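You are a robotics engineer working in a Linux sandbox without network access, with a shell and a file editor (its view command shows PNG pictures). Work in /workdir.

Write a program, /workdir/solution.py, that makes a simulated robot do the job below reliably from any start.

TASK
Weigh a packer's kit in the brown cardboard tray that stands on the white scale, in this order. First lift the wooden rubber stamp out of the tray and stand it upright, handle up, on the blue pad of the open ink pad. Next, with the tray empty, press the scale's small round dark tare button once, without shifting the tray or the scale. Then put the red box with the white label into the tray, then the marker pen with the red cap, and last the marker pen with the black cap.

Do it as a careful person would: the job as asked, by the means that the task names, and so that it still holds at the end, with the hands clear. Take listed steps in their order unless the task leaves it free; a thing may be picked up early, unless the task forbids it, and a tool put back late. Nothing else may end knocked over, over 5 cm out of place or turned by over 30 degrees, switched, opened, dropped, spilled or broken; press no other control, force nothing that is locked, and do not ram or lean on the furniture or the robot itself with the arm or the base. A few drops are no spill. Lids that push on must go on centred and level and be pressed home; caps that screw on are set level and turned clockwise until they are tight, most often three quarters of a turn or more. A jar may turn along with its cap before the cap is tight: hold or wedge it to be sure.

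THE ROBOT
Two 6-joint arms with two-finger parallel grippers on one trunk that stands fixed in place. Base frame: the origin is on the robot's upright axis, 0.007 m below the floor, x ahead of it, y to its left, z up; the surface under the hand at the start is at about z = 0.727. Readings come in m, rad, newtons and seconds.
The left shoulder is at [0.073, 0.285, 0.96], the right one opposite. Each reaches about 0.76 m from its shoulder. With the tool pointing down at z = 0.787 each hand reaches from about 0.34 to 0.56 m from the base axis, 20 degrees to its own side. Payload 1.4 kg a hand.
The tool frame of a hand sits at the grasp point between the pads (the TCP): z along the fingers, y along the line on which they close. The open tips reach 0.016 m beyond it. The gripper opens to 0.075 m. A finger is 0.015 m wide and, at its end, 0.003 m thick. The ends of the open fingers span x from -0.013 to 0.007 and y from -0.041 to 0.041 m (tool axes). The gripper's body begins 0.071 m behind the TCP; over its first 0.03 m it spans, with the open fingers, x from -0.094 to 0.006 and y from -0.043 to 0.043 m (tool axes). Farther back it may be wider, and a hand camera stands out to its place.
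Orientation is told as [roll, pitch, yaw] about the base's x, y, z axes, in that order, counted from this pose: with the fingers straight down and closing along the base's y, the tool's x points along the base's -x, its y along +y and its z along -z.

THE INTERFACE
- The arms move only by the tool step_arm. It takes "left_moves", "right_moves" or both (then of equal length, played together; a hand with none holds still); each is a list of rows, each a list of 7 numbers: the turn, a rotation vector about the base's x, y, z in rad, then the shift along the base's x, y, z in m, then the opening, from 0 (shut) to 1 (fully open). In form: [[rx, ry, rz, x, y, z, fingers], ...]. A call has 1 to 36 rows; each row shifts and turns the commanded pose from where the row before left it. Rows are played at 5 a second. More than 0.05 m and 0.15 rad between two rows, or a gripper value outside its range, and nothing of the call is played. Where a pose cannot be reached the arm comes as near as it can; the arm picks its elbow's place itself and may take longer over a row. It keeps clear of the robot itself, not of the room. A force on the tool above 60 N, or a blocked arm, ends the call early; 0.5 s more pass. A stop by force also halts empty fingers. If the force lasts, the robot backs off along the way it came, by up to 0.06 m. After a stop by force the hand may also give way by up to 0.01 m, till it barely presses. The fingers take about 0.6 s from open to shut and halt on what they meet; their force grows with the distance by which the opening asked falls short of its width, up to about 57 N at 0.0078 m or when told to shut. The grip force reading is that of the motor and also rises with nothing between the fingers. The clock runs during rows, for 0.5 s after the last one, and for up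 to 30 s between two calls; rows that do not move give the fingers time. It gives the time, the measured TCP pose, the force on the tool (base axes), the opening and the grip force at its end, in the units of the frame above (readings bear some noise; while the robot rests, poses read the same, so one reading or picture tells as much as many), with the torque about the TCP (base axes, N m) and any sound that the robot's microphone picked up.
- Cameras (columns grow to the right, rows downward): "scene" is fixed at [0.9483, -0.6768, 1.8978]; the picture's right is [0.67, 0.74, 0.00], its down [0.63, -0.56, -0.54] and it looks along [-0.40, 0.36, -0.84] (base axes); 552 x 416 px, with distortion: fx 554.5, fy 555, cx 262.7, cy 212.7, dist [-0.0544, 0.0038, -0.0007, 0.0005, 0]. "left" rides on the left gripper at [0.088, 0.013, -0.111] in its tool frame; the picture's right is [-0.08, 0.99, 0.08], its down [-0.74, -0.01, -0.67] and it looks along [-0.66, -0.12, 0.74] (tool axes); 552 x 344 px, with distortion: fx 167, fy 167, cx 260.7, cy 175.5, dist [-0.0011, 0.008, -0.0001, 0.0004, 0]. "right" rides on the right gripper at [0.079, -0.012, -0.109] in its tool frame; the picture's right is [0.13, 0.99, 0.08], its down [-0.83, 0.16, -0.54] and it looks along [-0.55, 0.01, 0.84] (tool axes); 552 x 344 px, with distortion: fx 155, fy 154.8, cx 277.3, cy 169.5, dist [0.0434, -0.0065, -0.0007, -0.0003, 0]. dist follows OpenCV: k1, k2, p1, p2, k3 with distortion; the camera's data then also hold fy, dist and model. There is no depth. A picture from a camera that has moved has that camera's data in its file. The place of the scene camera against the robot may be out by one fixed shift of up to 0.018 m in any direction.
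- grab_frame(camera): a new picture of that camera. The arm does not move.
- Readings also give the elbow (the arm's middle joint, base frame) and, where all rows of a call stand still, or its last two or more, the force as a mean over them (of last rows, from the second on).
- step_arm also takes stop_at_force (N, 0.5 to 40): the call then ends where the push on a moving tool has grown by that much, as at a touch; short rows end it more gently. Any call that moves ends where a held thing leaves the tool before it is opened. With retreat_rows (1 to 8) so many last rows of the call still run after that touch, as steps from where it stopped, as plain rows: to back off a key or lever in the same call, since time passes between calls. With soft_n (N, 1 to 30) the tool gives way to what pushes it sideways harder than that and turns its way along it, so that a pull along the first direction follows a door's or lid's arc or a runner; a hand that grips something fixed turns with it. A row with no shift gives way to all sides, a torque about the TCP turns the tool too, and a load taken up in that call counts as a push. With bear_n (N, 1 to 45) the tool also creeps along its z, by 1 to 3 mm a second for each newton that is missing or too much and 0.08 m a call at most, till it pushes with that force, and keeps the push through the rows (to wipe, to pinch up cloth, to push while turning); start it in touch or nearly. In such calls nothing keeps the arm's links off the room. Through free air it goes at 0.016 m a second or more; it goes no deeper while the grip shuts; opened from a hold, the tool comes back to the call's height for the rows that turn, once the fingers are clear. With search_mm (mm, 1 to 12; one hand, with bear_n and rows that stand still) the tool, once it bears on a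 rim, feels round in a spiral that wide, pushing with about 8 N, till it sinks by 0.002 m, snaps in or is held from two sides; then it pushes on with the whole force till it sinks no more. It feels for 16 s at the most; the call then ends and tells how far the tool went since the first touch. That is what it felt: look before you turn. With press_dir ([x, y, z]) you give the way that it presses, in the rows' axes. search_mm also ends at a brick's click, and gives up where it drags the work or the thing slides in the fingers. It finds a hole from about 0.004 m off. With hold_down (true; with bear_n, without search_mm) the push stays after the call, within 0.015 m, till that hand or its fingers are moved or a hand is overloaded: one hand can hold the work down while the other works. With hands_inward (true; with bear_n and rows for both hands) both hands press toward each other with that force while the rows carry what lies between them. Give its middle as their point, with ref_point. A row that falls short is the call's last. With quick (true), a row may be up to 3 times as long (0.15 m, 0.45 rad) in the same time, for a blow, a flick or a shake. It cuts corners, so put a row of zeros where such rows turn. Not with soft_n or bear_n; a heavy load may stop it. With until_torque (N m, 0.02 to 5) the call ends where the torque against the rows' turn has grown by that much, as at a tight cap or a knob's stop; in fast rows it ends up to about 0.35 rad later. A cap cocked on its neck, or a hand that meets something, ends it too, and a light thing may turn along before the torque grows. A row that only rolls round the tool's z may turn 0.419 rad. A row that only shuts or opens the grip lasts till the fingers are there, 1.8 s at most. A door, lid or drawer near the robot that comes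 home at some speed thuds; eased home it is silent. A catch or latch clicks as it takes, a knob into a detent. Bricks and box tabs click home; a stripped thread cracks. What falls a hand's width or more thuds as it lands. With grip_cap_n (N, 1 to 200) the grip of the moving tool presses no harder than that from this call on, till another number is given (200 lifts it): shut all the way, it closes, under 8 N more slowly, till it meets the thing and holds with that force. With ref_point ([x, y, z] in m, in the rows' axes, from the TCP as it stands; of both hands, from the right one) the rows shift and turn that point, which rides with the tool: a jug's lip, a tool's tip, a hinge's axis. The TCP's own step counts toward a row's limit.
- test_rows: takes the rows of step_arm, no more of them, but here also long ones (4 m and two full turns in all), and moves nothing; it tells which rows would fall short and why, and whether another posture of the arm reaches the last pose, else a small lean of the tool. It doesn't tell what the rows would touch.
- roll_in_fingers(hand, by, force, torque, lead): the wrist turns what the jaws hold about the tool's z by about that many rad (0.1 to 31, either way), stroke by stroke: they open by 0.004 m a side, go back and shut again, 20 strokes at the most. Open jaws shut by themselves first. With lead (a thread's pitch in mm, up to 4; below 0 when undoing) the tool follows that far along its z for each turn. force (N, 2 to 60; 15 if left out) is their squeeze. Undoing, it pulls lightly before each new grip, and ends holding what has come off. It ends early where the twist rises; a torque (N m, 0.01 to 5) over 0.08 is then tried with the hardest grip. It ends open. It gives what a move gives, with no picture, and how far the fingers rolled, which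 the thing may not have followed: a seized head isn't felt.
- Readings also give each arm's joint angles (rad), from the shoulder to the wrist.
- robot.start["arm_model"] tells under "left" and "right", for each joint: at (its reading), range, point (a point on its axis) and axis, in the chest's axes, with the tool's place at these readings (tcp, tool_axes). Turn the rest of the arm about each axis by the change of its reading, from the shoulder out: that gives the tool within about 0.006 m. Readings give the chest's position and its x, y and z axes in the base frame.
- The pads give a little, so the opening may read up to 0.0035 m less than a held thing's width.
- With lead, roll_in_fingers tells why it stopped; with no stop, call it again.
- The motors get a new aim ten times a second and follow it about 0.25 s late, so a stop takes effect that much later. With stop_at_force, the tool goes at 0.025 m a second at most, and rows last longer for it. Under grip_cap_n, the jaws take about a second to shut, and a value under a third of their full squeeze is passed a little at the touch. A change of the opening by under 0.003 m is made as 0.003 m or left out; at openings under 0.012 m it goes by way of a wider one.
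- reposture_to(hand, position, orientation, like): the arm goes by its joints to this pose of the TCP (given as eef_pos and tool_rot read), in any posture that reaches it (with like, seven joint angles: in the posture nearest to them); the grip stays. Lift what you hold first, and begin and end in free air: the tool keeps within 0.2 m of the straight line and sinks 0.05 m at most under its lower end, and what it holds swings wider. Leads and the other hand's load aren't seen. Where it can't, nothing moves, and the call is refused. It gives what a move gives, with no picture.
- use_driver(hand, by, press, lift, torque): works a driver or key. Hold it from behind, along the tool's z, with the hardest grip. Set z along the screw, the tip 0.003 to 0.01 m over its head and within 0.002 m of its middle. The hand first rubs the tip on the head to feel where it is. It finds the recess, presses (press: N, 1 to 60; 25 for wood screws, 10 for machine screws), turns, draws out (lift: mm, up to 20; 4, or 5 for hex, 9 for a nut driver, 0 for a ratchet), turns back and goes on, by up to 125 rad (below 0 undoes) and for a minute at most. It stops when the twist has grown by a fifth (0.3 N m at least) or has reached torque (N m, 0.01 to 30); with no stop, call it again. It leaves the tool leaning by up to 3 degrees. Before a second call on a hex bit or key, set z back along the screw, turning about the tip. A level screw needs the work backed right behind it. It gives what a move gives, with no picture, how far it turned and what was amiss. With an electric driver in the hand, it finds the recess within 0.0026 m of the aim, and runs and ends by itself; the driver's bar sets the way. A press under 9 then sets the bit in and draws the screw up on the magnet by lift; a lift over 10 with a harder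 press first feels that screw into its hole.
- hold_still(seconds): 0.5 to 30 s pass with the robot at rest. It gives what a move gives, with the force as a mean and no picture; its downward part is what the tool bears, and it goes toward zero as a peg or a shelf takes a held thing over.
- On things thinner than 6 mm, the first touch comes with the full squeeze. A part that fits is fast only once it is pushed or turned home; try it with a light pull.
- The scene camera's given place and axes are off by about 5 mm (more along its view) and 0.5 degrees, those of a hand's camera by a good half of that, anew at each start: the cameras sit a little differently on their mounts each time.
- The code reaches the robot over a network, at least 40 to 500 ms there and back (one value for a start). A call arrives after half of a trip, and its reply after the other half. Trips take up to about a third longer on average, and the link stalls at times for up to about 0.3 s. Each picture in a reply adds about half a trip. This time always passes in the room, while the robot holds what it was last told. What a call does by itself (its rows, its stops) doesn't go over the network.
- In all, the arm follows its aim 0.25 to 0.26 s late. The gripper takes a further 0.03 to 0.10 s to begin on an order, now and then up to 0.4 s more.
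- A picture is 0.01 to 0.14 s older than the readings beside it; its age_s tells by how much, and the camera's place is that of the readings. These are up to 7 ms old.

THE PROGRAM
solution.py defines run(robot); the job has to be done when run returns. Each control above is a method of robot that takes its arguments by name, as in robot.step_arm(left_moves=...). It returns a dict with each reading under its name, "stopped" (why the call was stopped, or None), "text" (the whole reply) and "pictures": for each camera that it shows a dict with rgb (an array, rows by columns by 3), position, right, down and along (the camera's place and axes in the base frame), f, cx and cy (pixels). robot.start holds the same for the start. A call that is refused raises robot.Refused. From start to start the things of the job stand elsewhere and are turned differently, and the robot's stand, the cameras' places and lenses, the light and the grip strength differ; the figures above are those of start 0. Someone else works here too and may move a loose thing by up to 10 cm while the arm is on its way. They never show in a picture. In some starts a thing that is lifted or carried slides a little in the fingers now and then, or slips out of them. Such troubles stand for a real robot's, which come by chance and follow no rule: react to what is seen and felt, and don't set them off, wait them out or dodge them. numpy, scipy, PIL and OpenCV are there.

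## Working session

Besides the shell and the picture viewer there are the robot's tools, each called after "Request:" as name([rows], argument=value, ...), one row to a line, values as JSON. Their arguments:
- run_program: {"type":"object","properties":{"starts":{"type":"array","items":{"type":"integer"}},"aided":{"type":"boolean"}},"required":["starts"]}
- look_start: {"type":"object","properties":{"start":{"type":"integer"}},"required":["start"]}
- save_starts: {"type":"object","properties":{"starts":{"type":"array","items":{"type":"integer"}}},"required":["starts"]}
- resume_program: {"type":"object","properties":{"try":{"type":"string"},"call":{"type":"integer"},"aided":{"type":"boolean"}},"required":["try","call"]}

Start 0 reads:
time_s: 0.0
left_eef_pos: [0.2717, -0.0092, 0.9893]
left_tool_rot: [-0.011, 0.002, -0.002]
left_force: [0.2, 0.1, -0.2]
left_wrist_torque: [-0.03, -0.02, 0.04]
left_finger_gap: 0.0749
left_grip_force: 0.1
left_joint angles: [0.876, 0.518, 0.0, 1.133, 1.484, 1.564, 0.874]
left_elbow: [0.1561, 0.184, 1.1888]
right_eef_pos: [0.2654, -0.2906, 0.9868]
right_tool_rot: [0.009, 0.0, 0.0]
right_force: [-0.7, -0.5, -0.4]
right_wrist_torque: [-0.03, -0.03, -0.02]
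right_finger_gap: 0.0749
right_grip_force: 0.1
right_joint angles: [0.031, -0.086, 0.0, 1.881, 1.346, 1.562, 0.031]
right_elbow: [0.057, -0.3, 1.2231]
chest position: [0.0001, 0.0001, 0.9599]
chest axes: [[1.0, 0.0001, 0.0], [-0.0001, 1.0, 0.0], [0.0, 0.0, 1.0]]
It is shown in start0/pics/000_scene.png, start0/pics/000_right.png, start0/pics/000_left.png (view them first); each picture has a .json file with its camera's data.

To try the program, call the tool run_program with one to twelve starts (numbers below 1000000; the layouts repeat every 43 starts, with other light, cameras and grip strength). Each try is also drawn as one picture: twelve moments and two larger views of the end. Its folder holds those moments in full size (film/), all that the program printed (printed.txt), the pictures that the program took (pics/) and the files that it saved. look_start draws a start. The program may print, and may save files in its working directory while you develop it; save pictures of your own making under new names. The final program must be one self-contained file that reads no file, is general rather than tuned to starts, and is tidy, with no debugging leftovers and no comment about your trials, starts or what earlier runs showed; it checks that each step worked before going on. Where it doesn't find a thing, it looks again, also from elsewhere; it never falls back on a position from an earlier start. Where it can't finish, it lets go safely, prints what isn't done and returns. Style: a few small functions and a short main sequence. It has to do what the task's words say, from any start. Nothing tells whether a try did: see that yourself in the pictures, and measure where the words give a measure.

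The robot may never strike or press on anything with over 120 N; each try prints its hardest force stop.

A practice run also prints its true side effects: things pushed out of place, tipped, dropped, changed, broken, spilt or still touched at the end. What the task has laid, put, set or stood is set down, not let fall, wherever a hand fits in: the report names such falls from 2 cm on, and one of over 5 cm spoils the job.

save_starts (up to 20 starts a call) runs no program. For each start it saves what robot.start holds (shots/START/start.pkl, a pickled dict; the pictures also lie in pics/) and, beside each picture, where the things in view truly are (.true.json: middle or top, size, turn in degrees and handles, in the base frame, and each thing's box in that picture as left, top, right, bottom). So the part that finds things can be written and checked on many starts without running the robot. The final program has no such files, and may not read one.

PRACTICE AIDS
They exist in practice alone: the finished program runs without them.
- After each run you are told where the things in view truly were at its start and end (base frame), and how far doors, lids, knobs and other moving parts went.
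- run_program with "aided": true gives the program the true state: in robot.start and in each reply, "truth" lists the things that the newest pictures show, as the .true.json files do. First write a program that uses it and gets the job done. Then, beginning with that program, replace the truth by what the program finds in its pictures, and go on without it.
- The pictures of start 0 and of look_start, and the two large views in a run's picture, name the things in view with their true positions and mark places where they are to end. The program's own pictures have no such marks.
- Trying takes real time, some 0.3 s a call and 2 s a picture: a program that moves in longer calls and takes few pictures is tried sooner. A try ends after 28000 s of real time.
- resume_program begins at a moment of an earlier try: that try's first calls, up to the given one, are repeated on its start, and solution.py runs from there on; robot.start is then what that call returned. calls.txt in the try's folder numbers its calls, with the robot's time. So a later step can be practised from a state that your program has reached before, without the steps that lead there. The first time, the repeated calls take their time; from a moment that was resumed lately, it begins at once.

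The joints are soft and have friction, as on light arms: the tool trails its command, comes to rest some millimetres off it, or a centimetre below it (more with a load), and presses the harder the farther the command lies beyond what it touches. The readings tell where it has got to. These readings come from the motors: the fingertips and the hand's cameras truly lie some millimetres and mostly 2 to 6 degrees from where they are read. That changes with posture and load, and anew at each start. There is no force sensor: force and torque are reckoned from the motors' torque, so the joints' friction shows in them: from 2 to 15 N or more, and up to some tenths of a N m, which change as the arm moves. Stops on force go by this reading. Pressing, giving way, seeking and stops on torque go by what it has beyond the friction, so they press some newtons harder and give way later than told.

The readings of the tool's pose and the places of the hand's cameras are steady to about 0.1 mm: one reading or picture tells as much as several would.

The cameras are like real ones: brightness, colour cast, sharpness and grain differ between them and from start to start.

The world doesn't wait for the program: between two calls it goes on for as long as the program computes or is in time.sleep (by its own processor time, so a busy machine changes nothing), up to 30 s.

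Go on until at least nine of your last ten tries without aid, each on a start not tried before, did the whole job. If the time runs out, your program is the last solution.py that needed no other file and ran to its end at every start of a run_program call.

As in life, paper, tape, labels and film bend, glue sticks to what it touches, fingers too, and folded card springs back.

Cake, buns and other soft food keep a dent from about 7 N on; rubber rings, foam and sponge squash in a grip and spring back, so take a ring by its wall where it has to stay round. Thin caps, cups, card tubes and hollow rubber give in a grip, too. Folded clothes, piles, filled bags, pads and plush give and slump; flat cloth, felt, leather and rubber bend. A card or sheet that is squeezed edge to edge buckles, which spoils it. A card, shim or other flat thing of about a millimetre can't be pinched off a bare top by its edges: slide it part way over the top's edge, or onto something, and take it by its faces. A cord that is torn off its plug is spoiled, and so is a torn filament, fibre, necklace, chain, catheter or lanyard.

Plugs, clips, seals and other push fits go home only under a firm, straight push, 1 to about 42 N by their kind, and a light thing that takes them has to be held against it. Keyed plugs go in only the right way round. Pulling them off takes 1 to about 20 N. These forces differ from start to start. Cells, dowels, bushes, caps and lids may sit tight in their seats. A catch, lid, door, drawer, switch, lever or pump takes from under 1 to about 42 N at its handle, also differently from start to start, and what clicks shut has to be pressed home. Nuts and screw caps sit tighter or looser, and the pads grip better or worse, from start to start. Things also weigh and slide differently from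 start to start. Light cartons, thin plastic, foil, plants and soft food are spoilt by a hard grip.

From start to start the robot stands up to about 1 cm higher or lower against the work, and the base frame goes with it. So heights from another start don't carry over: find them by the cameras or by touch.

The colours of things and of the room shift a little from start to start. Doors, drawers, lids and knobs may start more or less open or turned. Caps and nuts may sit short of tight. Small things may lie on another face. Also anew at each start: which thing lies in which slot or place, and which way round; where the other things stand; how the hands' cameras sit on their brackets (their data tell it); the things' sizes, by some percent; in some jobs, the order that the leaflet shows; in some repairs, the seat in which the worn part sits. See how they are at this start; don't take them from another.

```bash
cd /workdir; ls -laR . | head -50; cat start0/pics/*.json; nproc; python3 -c "import cv2, scipy, numpy; print(cv2.__version__, scipy.__version__, numpy.__version__)"
```

```text
.:
total 16
drwxr-xr-x  4 agent agent 4096 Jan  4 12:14 .
drwxr-xr-x 22 root  root  4096 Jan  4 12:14 ..
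drwxr-xr-x  2 agent agent 4096 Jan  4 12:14 pics
drwxr-xr-x  3 agent agent 4096 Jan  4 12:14 start0

./pics:
total 8
drwxr-xr-x 2 agent agent 4096 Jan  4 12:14 .
drwxr-xr-x 4 agent agent 4096 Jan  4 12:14 ..

./start0:
total 12
drwxr-xr-x 3 agent agent 4096 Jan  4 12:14 .
drwxr-xr-x 4 agent agent 4096 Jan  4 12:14 ..
drwxr-xr-x 2 agent agent 4096 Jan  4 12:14 pics

./start0/pics:
total 920
drwxr-xr-x 2 agent agent   4096 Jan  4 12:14 .
drwxr-xr-x 3 agent agent   4096 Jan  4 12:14 ..
-rw-r--r-- 1 agent agent    278 Jan  1  1970 000_left.json
-rw-r--r-- 1 agent agent 290726 Jan  1  1970 000_left.png
-rw-r--r-- 1 agent agent    279 Jan  1  1970 000_right.json
-rw-r--r-- 1 agent agent 266143 Jan  1  1970 000_right.png
-rw-r--r-- 1 agent agent    277 Jan  1  1970 000_scene.json
-rw-r--r-- 1 agent agent 364243 Jan  1  1970 000_scene.png
{"position": [0.1826, 0.0046, 1.1004], "right": [0.0845, 0.9921, -0.0927], "down": [0.7461, -0.0014, 0.6659], "along": [0.6604, -0.1254, -0.7403], "f": 167.0, "cx": 260.7, "cy": 175.5, "fy": 167.0, "dist": [-0.0011, 0.008, -0.0001, 0.0004, 0], "model": "radial", "age_s": 0.043}{"position": [0.1868, -0.3027, 1.0945], "right": [-0.1342, 0.9884, -0.0719], "down": [0.8277, 0.1517, 0.5403], "along": [0.5449, 0.013, -0.8384], "f": 155.0, "cx": 277.3, "cy": 169.5, "fy": 154.8, "dist": [0.0434, -0.0065, -0.0007, -0.0003, 0], "model": "radial", "age_s": 0.047}{"position": [0.9483, -0.6768, 1.8978], "right": [0.6678, 0.7444, 0.0], "down": [0.6267, -0.5622, -0.5397], "along": [-0.4017, 0.3604, -0.8419], "f": 554.5, "cx": 262.7, "cy": 212.7, "fy": 555.0, "dist": [-0.0544, 0.0038, -0.0007, 0.0005, 0], "model": "radial", "age_s": 0.067}2
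4.12.0 1.16.1 2.3.5
```

View /workdir/start0/pics/000_scene.png

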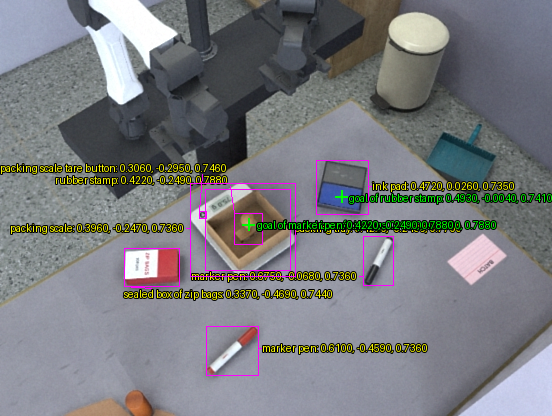

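View /workdir/start0/pics/000_right.png

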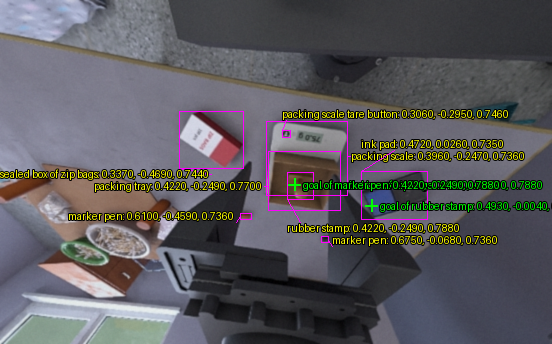

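View /workdir/start0/pics/000_left.png

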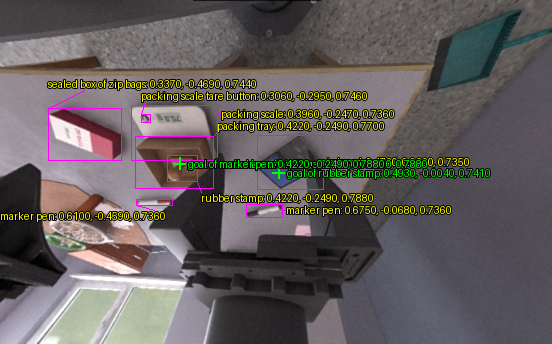

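Request:
save_starts(starts=[0,1,2,3,4,5,6,7,8,9,10,11,12,13,14,15,16,17,18,19])

```text
shots/0: start.pkl, pics/000_scene.true.json, pics/000_right.true.json, pics/000_left.true.json
shots/1: start.pkl, pics/000_scene.true.json, pics/000_right.true.json, pics/000_left.true.json
shots/2: start.pkl, pics/000_scene.true.json, pics/000_right.true.json, pics/000_left.true.json
shots/3: start.pkl, pics/000_scene.true.json, pics/000_right.true.json, pics/000_left.true.json
shots/4: start.pkl, pics/000_scene.true.json, pics/000_right.true.json, pics/000_left.true.json
shots/5: start.pkl, pics/000_scene.true.json, pics/000_right.true.json, pics/000_left.true.json
shots/6: start.pkl, pics/000_scene.true.json, pics/000_right.true.json, pics/000_left.true.json
shots/7: start.pkl, pics/000_scene.true.json, pics/000_right.true.json, pics/000_left.true.json
shots/8: start.pkl, pics/000_scene.true.json, pics/000_right.true.json, pics/000_left.true.json
shots/9: start.pkl, pics/000_scene.true.json, pics/000_right.true.json, pics/000_left.true.json
shots/10: start.pkl, pics/000_scene.true.json, pics/000_right.true.json, pics/000_left.true.json
shots/11: start.pkl, pics/000_scene.true.json, pics/000_right.true.json, pics/000_left.true.json
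shots/12: start.pkl, pics/000_scene.true.json, pics/000_right.true.json, pics/000_left.true.json
shots/13: start.pkl, pics/000_scene.true.json, pics/000_right.true.json, pics/000_left.true.json
shots/14: start.pkl, pics/000_scene.true.json, pics/000_right.true.json, pics/000_left.true.json
shots/15: start.pkl, pics/000_scene.true.json, pics/000_right.true.json, pics/000_left.true.json
shots/16: start.pkl, pics/000_scene.true.json, pics/000_right.true.json, pics/000_left.true.json
shots/17: start.pkl, pics/000_scene.true.json, pics/000_right.true.json, pics/000_left.true.json
shots/18: start.pkl, pics/000_scene.true.json, pics/000_right.true.json, pics/000_left.true.json
shots/19: start.pkl, pics/000_scene.true.json, pics/000_right.true.json, pics/000_left.true.json
```

Request:
save_starts(starts=[20,21,22,23,24,25,26,27,28,29,30,31,32,33,34,35,36,37,38,39])

```text
shots/20: start.pkl, pics/000_scene.true.json, pics/000_right.true.json, pics/000_left.true.json
shots/21: start.pkl, pics/000_scene.true.json, pics/000_right.true.json, pics/000_left.true.json
shots/22: start.pkl, pics/000_scene.true.json, pics/000_right.true.json, pics/000_left.true.json
shots/23: start.pkl, pics/000_scene.true.json, pics/000_right.true.json, pics/000_left.true.json
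shots/24: start.pkl, pics/000_scene.true.json, pics/000_right.true.json, pics/000_left.true.json
shots/25: start.pkl, pics/000_scene.true.json, pics/000_right.true.json, pics/000_left.true.json
shots/26: start.pkl, pics/000_scene.true.json, pics/000_right.true.json, pics/000_left.true.json
shots/27: start.pkl, pics/000_scene.true.json, pics/000_right.true.json, pics/000_left.true.json
shots/28: start.pkl, pics/000_scene.true.json, pics/000_right.true.json, pics/000_left.true.json
shots/29: start.pkl, pics/000_scene.true.json, pics/000_right.true.json, pics/000_left.true.json
shots/30: start.pkl, pics/000_scene.true.json, pics/000_right.true.json, pics/000_left.true.json
shots/31: start.pkl, pics/000_scene.true.json, pics/000_right.true.json, pics/000_left.true.json
shots/32: start.pkl, pics/000_scene.true.json, pics/000_right.true.json, pics/000_left.true.json
shots/33: start.pkl, pics/000_scene.true.json, pics/000_right.true.json, pics/000_left.true.json
shots/34: start.pkl, pics/000_scene.true.json, pics/000_right.true.json, pics/000_left.true.json
shots/35: start.pkl, pics/000_scene.true.json, pics/000_right.true.json, pics/000_left.true.json
shots/36: start.pkl, pics/000_scene.true.json, pics/000_right.true.json, pics/000_left.true.json
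shots/37: start.pkl, pics/000_scene.true.json, pics/000_right.true.json, pics/000_left.true.json
shots/38: start.pkl, pics/000_scene.true.json, pics/000_right.true.json, pics/000_left.true.json
shots/39: start.pkl, pics/000_scene.true.json, pics/000_right.true.json, pics/000_left.true.json
```

Request:
save_starts(starts=[40,41,42,43,44,45,46,47,48,49,50,51,52,53,54,55,56,57,58,59])

```text
shots/40: start.pkl, pics/000_scene.true.json, pics/000_right.true.json, pics/000_left.true.json
shots/41: start.pkl, pics/000_scene.true.json, pics/000_right.true.json, pics/000_left.true.json
shots/42: start.pkl, pics/000_scene.true.json, pics/000_right.true.json, pics/000_left.true.json
shots/43: start.pkl, pics/000_scene.true.json, pics/000_right.true.json, pics/000_left.true.json
shots/44: start.pkl, pics/000_scene.true.json, pics/000_right.true.json, pics/000_left.true.json
shots/45: start.pkl, pics/000_scene.true.json, pics/000_right.true.json, pics/000_left.true.json
shots/46: start.pkl, pics/000_scene.true.json, pics/000_right.true.json, pics/000_left.true.json
shots/47: start.pkl, pics/000_scene.true.json, pics/000_right.true.json, pics/000_left.true.json
shots/48: start.pkl, pics/000_scene.true.json, pics/000_right.true.json, pics/000_left.true.json
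shots/49: start.pkl, pics/000_scene.true.json, pics/000_right.true.json, pics/000_left.true.json
shots/50: start.pkl, pics/000_scene.true.json, pics/000_right.true.json, pics/000_left.true.json
shots/51: start.pkl, pics/000_scene.true.json, pics/000_right.true.json, pics/000_left.true.json
shots/52: start.pkl, pics/000_scene.true.json, pics/000_right.true.json, pics/000_left.true.json
shots/53: start.pkl, pics/000_scene.true.json, pics/000_right.true.json, pics/000_left.true.json
shots/54: start.pkl, pics/000_scene.true.json, pics/000_right.true.json, pics/000_left.true.json
shots/55: start.pkl, pics/000_scene.true.json, pics/000_right.true.json, pics/000_left.true.json
shots/56: start.pkl, pics/000_scene.true.json, pics/000_right.true.json, pics/000_left.true.json
shots/57: start.pkl, pics/000_scene.true.json, pics/000_right.true.json, pics/000_left.true.json
shots/58: start.pkl, pics/000_scene.true.json, pics/000_right.true.json, pics/000_left.true.json
shots/59: start.pkl, pics/000_scene.true.json, pics/000_right.true.json, pics/000_left.true.json
```

```bash
cd /workdir; ls shots/0 shots/0/pics; cat shots/0/pics/000_scene.true.json; echo; python3 -c "
import pickle
s=pickle.load(open('shots/0/start.pkl','rb'))
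for k,v in s.items():
    if k=='pictures':
        for c,p in v.items(): print(c,{a:(b if a!='rgb' else b.shape) for a,b in p.items()})
    else: print(k,':',v)
"
```

```text
shots/0:
pics
start.pkl

shots/0/pics:
000_left.json
000_left.png
000_left.true.json
000_right.json
000_right.png
000_right.true.json
000_scene.json
000_scene.png
000_scene.true.json
{"time_s": 0.0, "things": [{"name": "rubber stamp", "centre": [0.422, -0.249, 0.788], "size": [0.062, 0.032, 0.078], "yaw": 85.0, "tilt": 0, "foot_top_z": [0.749, 0.827], "handles": [[0.422, -0.249, 0.81]], "box": [234, 213, 262, 244]}, {"name": "ink pad", "top": [0.493, -0.004, 0.741], "size": [0.096, 0.058], "yaw": 35.0}, {"name": "packing scale tare button", "centre": [0.306, -0.295, 0.746], "handles": [[0.306, -0.295, 0.747]], "moves": "slides", "axis": [0.0, 0.0, -1.0], "now": -0.0, "shut_open": [0.0, 0.002], "box": [199, 211, 206, 218]}, {"name": "sealed box of zip bags", "centre": [0.337, -0.469, 0.744], "size": [0.07, 0.12, 0.035], "yaw": -38.0, "tilt": 0, "foot_top_z": [0.727, 0.762], "box": [124, 248, 179, 286]}, {"name": "packing tray", "centre": [0.422, -0.249, 0.77], "size": [0.15, 0.13, 0.05], "yaw": 85.0, "tilt": 0, "foot_top_z": [0.745, 0.795], "box": [205, 189, 290, 270]}, {"name": "marker pen", "centre": [0.61, -0.459, 0.736], "size": [0.135, 0.02, 0.018], "yaw": 92.0, "tilt": 0, "foot_top_z": [0.727, 0.745], "box": [206, 326, 258, 375]}, {"name": "marker pen", "centre": [0.675, -0.068, 0.736], "size": [0.135, 0.02, 0.018], "yaw": -72.0, "tilt": 0, "foot_top_z": [0.727, 0.745], "box": [363, 236, 393, 285]}, {"name": "packing scale", "centre": [0.396, -0.247, 0.736], "size": [0.17, 0.22, 0.018], "yaw": -95.0, "tilt": 0, "foot_top_z": [0.727, 0.745], "box": [190, 183, 295, 276]}, {"name": "ink pad", "centre":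 [0.472, 0.026, 0.735], "size": [0.11, 0.144, 0.016], "yaw": 35.0, "tilt": 0, "foot_top_z": [0.727, 0.743], "box": [316, 160, 368, 214]}]}
stopped : None
text : time_s: 0.0
left_eef_pos: [0.2717, -0.0092, 0.9893]
left_tool_rot: [-0.011, 0.002, -0.002]
left_force: [0.2, 0.1, -0.2]
left_wrist_torque: [-0.03, -0.02, 0.04]
left_finger_gap: 0.0749
left_grip_force: 0.1
left_joint angles: [0.876, 0.518, 0.0, 1.133, 1.484, 1.564, 0.874]
left_elbow: [0.1561, 0.184, 1.1888]
right_eef_pos: [0.2654, -0.2906, 0.9868]
right_tool_rot: [0.009, 0.0, 0.0]
right_force: [-0.7, -0.5, -0.4]
right_wrist_torque: [-0.03, -0.03, -0.02]
right_finger_gap: 0.0749
right_grip_force: 0.1
right_joint angles: [0.031, -0.086, 0.0, 1.881, 1.346, 1.562, 0.031]
right_elbow: [0.057, -0.3, 1.2231]
chest position: [0.0001, 0.0001, 0.9599]
chest axes: [[1.0, 0.0001, 0.0], [-0.0001, 1.0, 0.0], [0.0, 0.0, 1.0]]
time_s : 0.0
left_eef_pos : [0.2717, -0.0092, 0.9893]
left_tool_rot : [-0.011, 0.002, -0.002]
left_force : [0.2, 0.1, -0.2]
left_wrist_torque : [-0.03, -0.02, 0.04]
left_finger_gap : 0.0749
left_grip_force : 0.1
left_joint angles : [0.876, 0.518, 0.0, 1.133, 1.484, 1.564, 0.874]
left_elbow : [0.1561, 0.184, 1.1888]
right_eef_pos : [0.2654, -0.2906, 0.9868]
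right_tool_rot : [0.009, 0.0, 0.0]
right_force : [-0.7, -0.5, -0.4]
right_wrist_torque : [-0.03, -0.03, -0.02]
right_finger_gap : 0.0749
right_grip_force : 0.1
right_joint angles : [0.031, -0.086, 0.0, 1.881, 1.346, 1.562, 0.031]
right_elbow : [0.057, -0.3, 1.2231]
chest position : [0.0001, 0.0001, 0.9599]
chest axes : [[1.0, 0.0001, 0.0], [-0.0001, 1.0, 0.0], [0.0, 0.0, 1.0]]
scene {'position': array([ 0.9483, -0.6768,  1.8978]), 'right': array([0.6678, 0.7444, 0.    ]), 'down': array([ 0.6267, -0.5622, -0.5397]), 'along': array([-0.4017,  0.3604, -0.8419]), 'f': 554.5, 'cx': 262.7, 'cy': 212.7, 'fy': 555.0, 'dist': array([-0.0544,  0.0038, -0.0007,  0.0005,  0.    ]), 'model': 'radial', 'age_s': 0.067, 'rgb': (416, 552, 3)}
right {'position': array([ 0.1868, -0.3027,  1.0945]), 'right': array([-0.1342,  0.9884, -0.0719]), 'down': array([0.8277, 0.1517, 0.5403]), 'along': array([ 0.5449,  0.013 , -0.8384]), 'f': 155.0, 'cx': 277.3, 'cy': 169.5, 'fy': 154.8, 'dist': array([ 0.0434, -0.0065, -0.0007, -0.0003,  0.    ]), 'model': 'radial', 'age_s': 0.047, 'rgb': (344, 552, 3)}
left {'position': array([0.1826, 0.0046, 1.1004]), 'right': array([ 0.0845,  0.9921, -0.0927]), 'down': array([ 0.7461, -0.0014,  0.6659]), 'along': array([ 0.6604, -0.1254, -0.7403]), 'f': 167.0, 'cx': 260.7, 'cy': 175.5, 'fy': 167.0, 'dist': array([-0.0011,  0.008 , -0.0001,  0.0004,  0.    ]), 'model': 'radial', 'age_s': 0.043, 'rgb': (344, 552, 3)}
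arm_model : {'left': {'at': [0.87668, 0.51749, 0.0, 1.13324, 1.48301, 1.56294, 0.87406], 'range': [[-2.58309, 3.01942], [-1.53589, 2.05949], [0.0, 0.0], [0.03491, 3.05433], [-1.53589, 1.53589], [0.03491, 3.10669], [-2.05949, 2.05949]], 'point': [[0.06, 0.3, -0.0409], [0.0728, 0.2846, 0.0], [0.0728, 0.2846, 0.0], [0.1563, 0.1842, 0.2294], [0.3156, -0.0072, 0.2696], [0.3413, -0.0379, 0.1959], [0.316, -0.008, 0.1603]], 'axis': [[0.0, 0.0, -1.0], [0.7686, 0.6398, 0.0], [0.0, 0.0, 0.0], [0.7686, 0.6398, 0.0], [0.7686, 0.6398, 0.0], [0.6397, -0.7686, 0.0077], [0.0011, 0.0109, 0.9999]], 'slides': [False, False, False, False, False, False, False], 'tcp': [0.2719, -0.0093, 0.0294], 'tool_axes': [[-1.0, 0.0027, 0.001], [0.0027, 0.9999, -0.0109], [-0.0011, -0.0109, -0.9999]]}, 'right': {'at': [0.03176, -0.08604, 0.0, 1.88146, 1.34495, 1.5619, 0.03211], 'range': [[-2.58309, 3.01942], [-1.53589, 2.05949], [0.0, 0.0], [0.03491, 3.05433], [-1.53589, 1.53589], [0.03491, 3.10669], [-2.05949, 2.05949]], 'point': [[0.06, -0.3, -0.0409], [0.08, -0.2993, 0.0], [0.08, -0.2993, 0.0], [0.0573, -0.3001, 0.263], [0.3094, -0.2921, 0.2669], [0.349, -0.2908, 0.193], [0.3095, -0.2918, 0.1576]], 'axis': [[0.0, 0.0, 1.0], [-0.0317, 0.9995, 0.0], [0.0, 0.0, 0.0], [-0.0317, 0.9995, 0.0], [-0.0317, 0.9995, 0.0], [-0.9995, -0.0317, -0.0011], [0.0008, 0.009, -1.0]], 'slides': [False, False, False, False, False, False, False], 'tcp': [0.2656, -0.2906, 0.0266], 'tool_axes': [[-1.0, 0.0004, -0.0008], [0.0004, 1.0, 0.009], [0.0008, 0.009, -1.0]]}}
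```

```bash
cd /workdir; mkdir -p dev view; cat > dev/summ.py <<'E'
import json,pickle,numpy as np
for i in range(60):
    t=json.load(open(f'shots/{i}/pics/000_scene.true.json'))['things']
    s=pickle.load(open(f'shots/{i}/start.pkl','rb'))
    print(i,'cam',s['pictures']['scene']['position'],'L',s['left_eef_pos'],'R',s['right_eef_pos'])
    for x in t:
        print('    ',x['name'][:22].ljust(22),x.get('centre',x.get('top')),x.get('size'),x.get('yaw'),x.get('tilt'))
E
python3 dev/summ.py | head -130
cat > dev/mont.py <<'E'
import cv2,numpy as np,sys
for k in range(5):
    ims=[cv2.imread(f'shots/{i}/pics/000_scene.png') for i in range(k*9,k*9+9)]
    for i,im in enumerate(ims): cv2.putText(im,str(k*9+i),(5,20),0,0.7,(0,255,255),2)
    cv2.imwrite(f'view/m{k}.png',np.vstack([np.hstack(ims[j*3:j*3+3]) for j in range(3)]))
E
python3 dev/mont.py
```

```text
0 cam [ 0.9483 -0.6768  1.8978] L [0.2717, -0.0092, 0.9893] R [0.2654, -0.2906, 0.9868]
     rubber stamp           [0.422, -0.249, 0.788] [0.062, 0.032, 0.078] 85.0 0
     ink pad                [0.493, -0.004, 0.741] [0.096, 0.058] 35.0 None
     packing scale tare but [0.306, -0.295, 0.746] None None None
     sealed box of zip bags [0.337, -0.469, 0.744] [0.07, 0.12, 0.035] -38.0 0
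     packing tray           [0.422, -0.249, 0.77] [0.15, 0.13, 0.05] 85.0 0
     marker pen             [0.61, -0.459, 0.736] [0.135, 0.02, 0.018] 92.0 0
     marker pen             [0.675, -0.068, 0.736] [0.135, 0.02, 0.018] -72.0 0
     packing scale          [0.396, -0.247, 0.736] [0.17, 0.22, 0.018] -95.0 0
     ink pad                [0.472, 0.026, 0.735] [0.11, 0.144, 0.016] 35.0 0
1 cam [0.7994 0.2876 1.5818] L [0.2861, 0.1711, 1.009] R [0.3039, -0.1373, 0.9861]
     rubber stamp           [0.35, 0.04, 0.787] [0.062, 0.032, 0.078] 81.0 0
     ink pad                [0.322, 0.231, 0.74] [0.096, 0.058] -102.0 None
     packing scale tare but [0.23, 0.004, 0.745] None None None
     sealed box of zip bags [0.335, -0.133, 0.743] [0.07, 0.12, 0.035] 133.0 0
     packing tray           [0.35, 0.04, 0.769] [0.15, 0.13, 0.05] 81.0 0
     marker pen             [0.544, -0.2, 0.735] [0.135, 0.02, 0.018] -151.0 0
     marker pen             [0.503, 0.216, 0.735] [0.135, 0.02, 0.018] -113.0 0
     ink pad                [0.357, 0.223, 0.734] [0.11, 0.144, 0.016] -102.0 0
     packing scale          [0.324, 0.044, 0.735] [0.17, 0.22, 0.018] -99.0 0
2 cam [ 0.8743 -0.166   1.6155] L [0.3059, 0.1303, 0.9786] R [0.3116, -0.1143, 0.9783]
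     rubber stamp           [0.34, 0.005, 0.779] [0.062, 0.032, 0.078] 101.0 0
     ink pad                [0.285, 0.239, 0.732] [0.096, 0.058] 90.0 None
     packing scale tare but [0.24, -0.07, 0.737] None None None
     sealed box of zip bags [0.326, -0.212, 0.736] [0.07, 0.12, 0.035] -92.0 0
     packing tray           [0.34, 0.005, 0.761] [0.15, 0.13, 0.05] 101.0 0
     marker pen             [0.645, -0.18, 0.727] [0.135, 0.02, 0.018] -100.0 0
     marker pen             [0.438, 0.267, 0.727] [0.135, 0.02, 0.018] -138.0 0
     packing scale          [0.315, 0.0, 0.727] [0.17, 0.22, 0.018] -79.0 0
     ink pad                [0.249, 0.239, 0.726] [0.11, 0.144, 0.016] 90.0 0
3 cam [ 0.99   -0.2244  1.4319] L [0.2978, 0.1509, 1.0095] R [0.2593, -0.0839, 1.0166]
     rubber stamp           [0.383, 0.04, 0.772] [0.062, 0.032, 0.078] 98.0 0
     ink pad                [0.305, 0.244, 0.725] [0.096, 0.058] -13.0 None
     packing scale tare but [0.28, -0.031, 0.73] None None None
     sealed box of zip bags [0.366, -0.219, 0.728] [0.07, 0.12, 0.035] 136.0 0
     packing tray           [0.383, 0.04, 0.754] [0.15, 0.13, 0.05] 98.0 0
     marker pen             [0.574, -0.187, 0.72] [0.135, 0.02, 0.018] 158.0 0
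     marker pen             [0.488, 0.357, 0.72] [0.135, 0.02, 0.018] -15.0 0
     ink pad                [0.313, 0.279, 0.719] [0.11, 0.144, 0.016] -13.0 0
     packing scale          [0.357, 0.036, 0.72] [0.17, 0.22, 0.018] -82.0 0
4 cam [ 0.8942 -0.3924  1.5988] L [0.2698, 0.0445, 0.9731] R [0.2835, -0.1736, 1.0146]
     rubber stamp           [0.458, -0.131, 0.773] [0.062, 0.032, 0.078] 111.0 0
     ink pad                [0.295, 0.134, 0.726] [0.096, 0.058] -119.0 None
     packing scale tare but [0.373, -0.222, 0.731] None None None
     sealed box of zip bags [0.452, -0.324, 0.73] [0.07, 0.12, 0.035] 49.0 0
     packing tray           [0.458, -0.131, 0.755] [0.15, 0.13, 0.05] 111.0 0
     marker pen             [0.624, -0.207, 0.721] [0.135, 0.02, 0.018] 42.0 0
     marker pen             [0.689, 0.102, 0.721] [0.135, 0.02, 0.018] 130.0 0
     ink pad                [0.326, 0.117, 0.72] [0.11, 0.144, 0.016] -119.0 0
     packing scale          [0.433, -0.14, 0.721] [0.17, 0.22, 0.018] -69.0 0
5 cam [ 1.002  -0.3937  1.4087] L [0.2838, 0.1739, 1.0316] R [0.3161, -0.1036, 0.9709]
     rubber stamp           [0.396, 0.027, 0.771] [0.062, 0.032, 0.078] 87.0 0
     ink pad                [0.432, 0.247, 0.724] [0.096, 0.058] 118.0 None
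     packing scale tare but [0.281, -0.022, 0.729] None None None
     sealed box of zip bags [0.356, -0.237, 0.728] [0.07, 0.12, 0.035] 24.0 0
     packing tray           [0.396, 0.027, 0.753] [0.15, 0.13, 0.05] 87.0 0
     marker pen             [0.61, -0.243, 0.719] [0.135, 0.02, 0.018] -34.0 0
     marker pen             [0.547, 0.345, 0.719] [0.135, 0.02, 0.018] 173.0 0
     packing scale          [0.37, 0.028, 0.719] [0.17, 0.22, 0.018] -93.0 0
     ink pad                [0.4, 0.23, 0.718] [0.11, 0.144, 0.016] 118.0 0
6 cam [0.7942 0.3211 1.5737] L [0.2734, 0.0186, 0.9783] R [0.3352, -0.2067, 0.9778]
     rubber stamp           [0.438, -0.108, 0.778] [0.062, 0.032, 0.078] 97.0 0
     ink pad                [0.432, 0.176, 0.731] [0.096, 0.058] 47.0 None
     packing scale tare but [0.333, -0.177, 0.736] None None None
     sealed box of zip bags [0.456, -0.385, 0.735] [0.07, 0.12, 0.035] 12.0 0
     packing tray           [0.438, -0.108, 0.76] [0.15, 0.13, 0.05] 97.0 0
     marker pen             [0.664, -0.333, 0.726] [0.135, 0.02, 0.018] -103.0 0
     marker pen             [0.65, 0.101, 0.726] [0.135, 0.02, 0.018] -138.0 0
     packing scale          [0.412, -0.112, 0.726] [0.17, 0.22, 0.018] -83.0 0
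     ink pad                [0.406, 0.201, 0.725] [0.11, 0.144, 0.016] 47.0 0
7 cam [ 0.9367 -0.2531  1.4995] L [0.2995, 0.143, 0.9834] R [0.3047, -0.1334, 0.9832]
     rubber stamp           [0.373, 0.02, 0.784] [0.062, 0.032, 0.078] 84.0 0
     ink pad                [0.345, 0.181, 0.737] [0.096, 0.058] -19.0 None
     packing scale tare but [0.256, -0.022, 0.742] None None None
     sealed box of zip bags [0.392, -0.141, 0.74] [0.07, 0.12, 0.035] -111.0 0
     packing tray           [0.373, 0.02, 0.766] [0.15, 0.13, 0.05] 84.0 0
     marker pen             [0.532, -0.284, 0.732] [0.135, 0.02, 0.018] -143.0 0
     marker pen             [0.551, 0.144, 0.732] [0.135, 0.02, 0.018] 87.0 0
     ink pad                [0.357, 0.215, 0.731] [0.11, 0.144, 0.016] -19.0 0
     packing scale          [0.347, 0.023, 0.732] [0.17, 0.22, 0.018] -96.0 0
8 cam [ 0.9003 -0.2779  1.5231] L [0.2903, 0.1631, 0.9858] R [0.2466, -0.1133, 1.0226]
     rubber stamp           [0.438, 0.05, 0.786] [0.062, 0.032, 0.078] 85.0 0
     ink pad                [0.383, 0.232, 0.739] [0.096, 0.058] -96.0 None
     packing scale tare but [0.322, 0.004, 0.744] None None None
     sealed box of zip bags [0.481, -0.216, 0.743] [0.07, 0.12, 0.035] -98.0 0
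     packing tray           [0.438, 0.05, 0.768] [0.15, 0.13, 0.05] 85.0 0
     marker pen             [0.588, -0.136, 0.734] [0.135, 0.02, 0.018] 80.0 0
     marker pen             [0.664, 0.171, 0.734] [0.135, 0.02, 0.018] -6.0 0
     ink pad                [0.419, 0.228, 0.733] [0.11, 0.144, 0.016] -96.0 0
     packing scale          [0.412, 0.052, 0.734] [0.17, 0.22, 0.018] -95.0 0
9 cam [ 1.0037 -0.4333  1.5151] L [0.2723, -0.0248, 0.9772] R [0.2828, -0.2755, 0.9747]
     rubber stamp           [0.432, -0.22, 0.776] [0.062, 0.032, 0.078] 88.0 0
     ink pad                [0.367, 0.146, 0.729] [0.096, 0.058] -176.0 None
     packing scale tare but [0.318, -0.27, 0.734] None None None
     sealed box of zip bags [0.33, -0.404, 0.732] [0.07, 0.12, 0.035] 127.0 0
     packing tray           [0.432, -0.22, 0.758] [0.15, 0.13, 0.05] 88.0 0
     marker pen             [0.636, -0.397, 0.724] [0.135, 0.02, 0.018] 62.0 0
     marker pen             [0.614, -0.105, 0.724] [0.135, 0.02, 0.018] 128.0 0
     packing scale          [0.406, -0.219, 0.724] [0.17, 0.22, 0.018] -92.0 0
     ink pad                [0.369, 0.11, 0.723] [0.11, 0.144, 0.016] -176.0 0
10 cam [0.776  0.5358 1.4748] L [0.3266, 0.2213, 0.9848] R [0.3175, -0.101, 0.9852]
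     rubber stamp           [0.521, 0.093, 0.785] [0.062, 0.032, 0.078] 75.0 0
     ink pad                [0.485, 0.282, 0.738] [0.096, 0.058] 64.0 None
     packing scale tare but [0.398, 0.069, 0.743] None None None
     sealed box of zip bags [0.423, -0.231, 0.742] [0.07, 0.12, 0.035] -40.0 0
     packing tray           [0.521, 0.093, 0.767] [0.15, 0.13, 0.05] 75.0 0
     marker pen             [0.589, -0.112, 0.733] [0.135, 0.02, 0.018] -179.0 0
     marker pen             [0.68, 0.173, 0.733] [0.135, 0.02, 0.018] -111.0 0
     ink pad                [0.453, 0.298, 0.732] [0.11, 0.144, 0.016] 64.0 0
     packing scale          [0.496, 0.1, 0.733] [0.17, 0.22, 0.018] -105.0 0
11 cam [1.0112 0.6754 1.6556] L [0.2712, -0.0231, 0.9867] R [0.2998, -0.3177, 1.0108]
     rubber stamp           [0.411, -0.169, 0.785] [0.062, 0.032, 0.078] 80.0 0
     ink pad                [0.302, 0.173, 0.738] [0.096, 0.058] -105.0 None
     packing scale tare but [0.291, -0.203, 0.743] None None None
     sealed box of zip bags [0.246, -0.346, 0.741] [0.07, 0.12, 0.035] 86.0 0
     packing tray           [0.411, -0.169, 0.767] [0.15, 0.13, 0.05] 80.0 0
     marker pen             [0.521, -0.423, 0.733] [0.135, 0.02, 0.018] 149.0 0
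     marker pen             [0.515, 0.031, 0.733] [0.135, 0.02, 0.018] -2.0 0
     packing scale          [0.386, -0.164, 0.733] [0.17, 0.22, 0.018] -100.0 0
     ink pad                [0.337, 0.164, 0.732] [0.11, 0.144, 0.016] -105.0 0
12 cam [ 0.9082 -0.5673  1.4322] L [0.2694, 0.0491, 0.9872] R [0.3352, -0.2078, 0.9867]
     rubber stamp           [0.539, -0.07, 0.787] [0.062, 0.032, 0.078] 74.0 0
     ink pad                [0.431, 0.156, 0.74] [0.096, 0.058] -80.0 None
     packing scale tare but [0.416, -0.091, 0.745] None None None
     sealed box of zip bags [0.394, -0.347, 0.744] [0.07, 0.12, 0.035] 167.0 0
     packing tray           [0.539, -0.07, 0.769] [0.15, 0.13, 0.05] 74.0 0
     marker pen             [0.621, -0.259, 0.735] [0.135, 0.02, 0.018] -176.0 0
     marker pen             [0.662, 0.055, 0.735] [0.135, 0.02, 0.018] -21.0 0
     ink pad                [0.467, 0.163, 0.734] [0.11, 0.144, 0.016] -80.0 0
     packing scale          [0.514, -0.063, 0.735] [0.17, 0.22, 0.018] -106.0 0Traceback (most recent call last):
  File "/workdir/dev/summ.py", line 7, in <module>
    print('    ',x['name'][:22].ljust(22),x.get('centre',x.get('top')),x.get('size'),x.get('yaw'),x.get('tilt'))
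    ~~~~~^^^^^^^^^^^^^^^^^^^^^^^^^^^^^^^^^^^^^^^^^^^^^^^^^^^^^^^^^^^^^^^^^^^^^^^^^^^^^^^^^^^^^^^^^^^^^^^^^^^^^^^
BrokenPipeError: [Errno 32] Broken pipe
```

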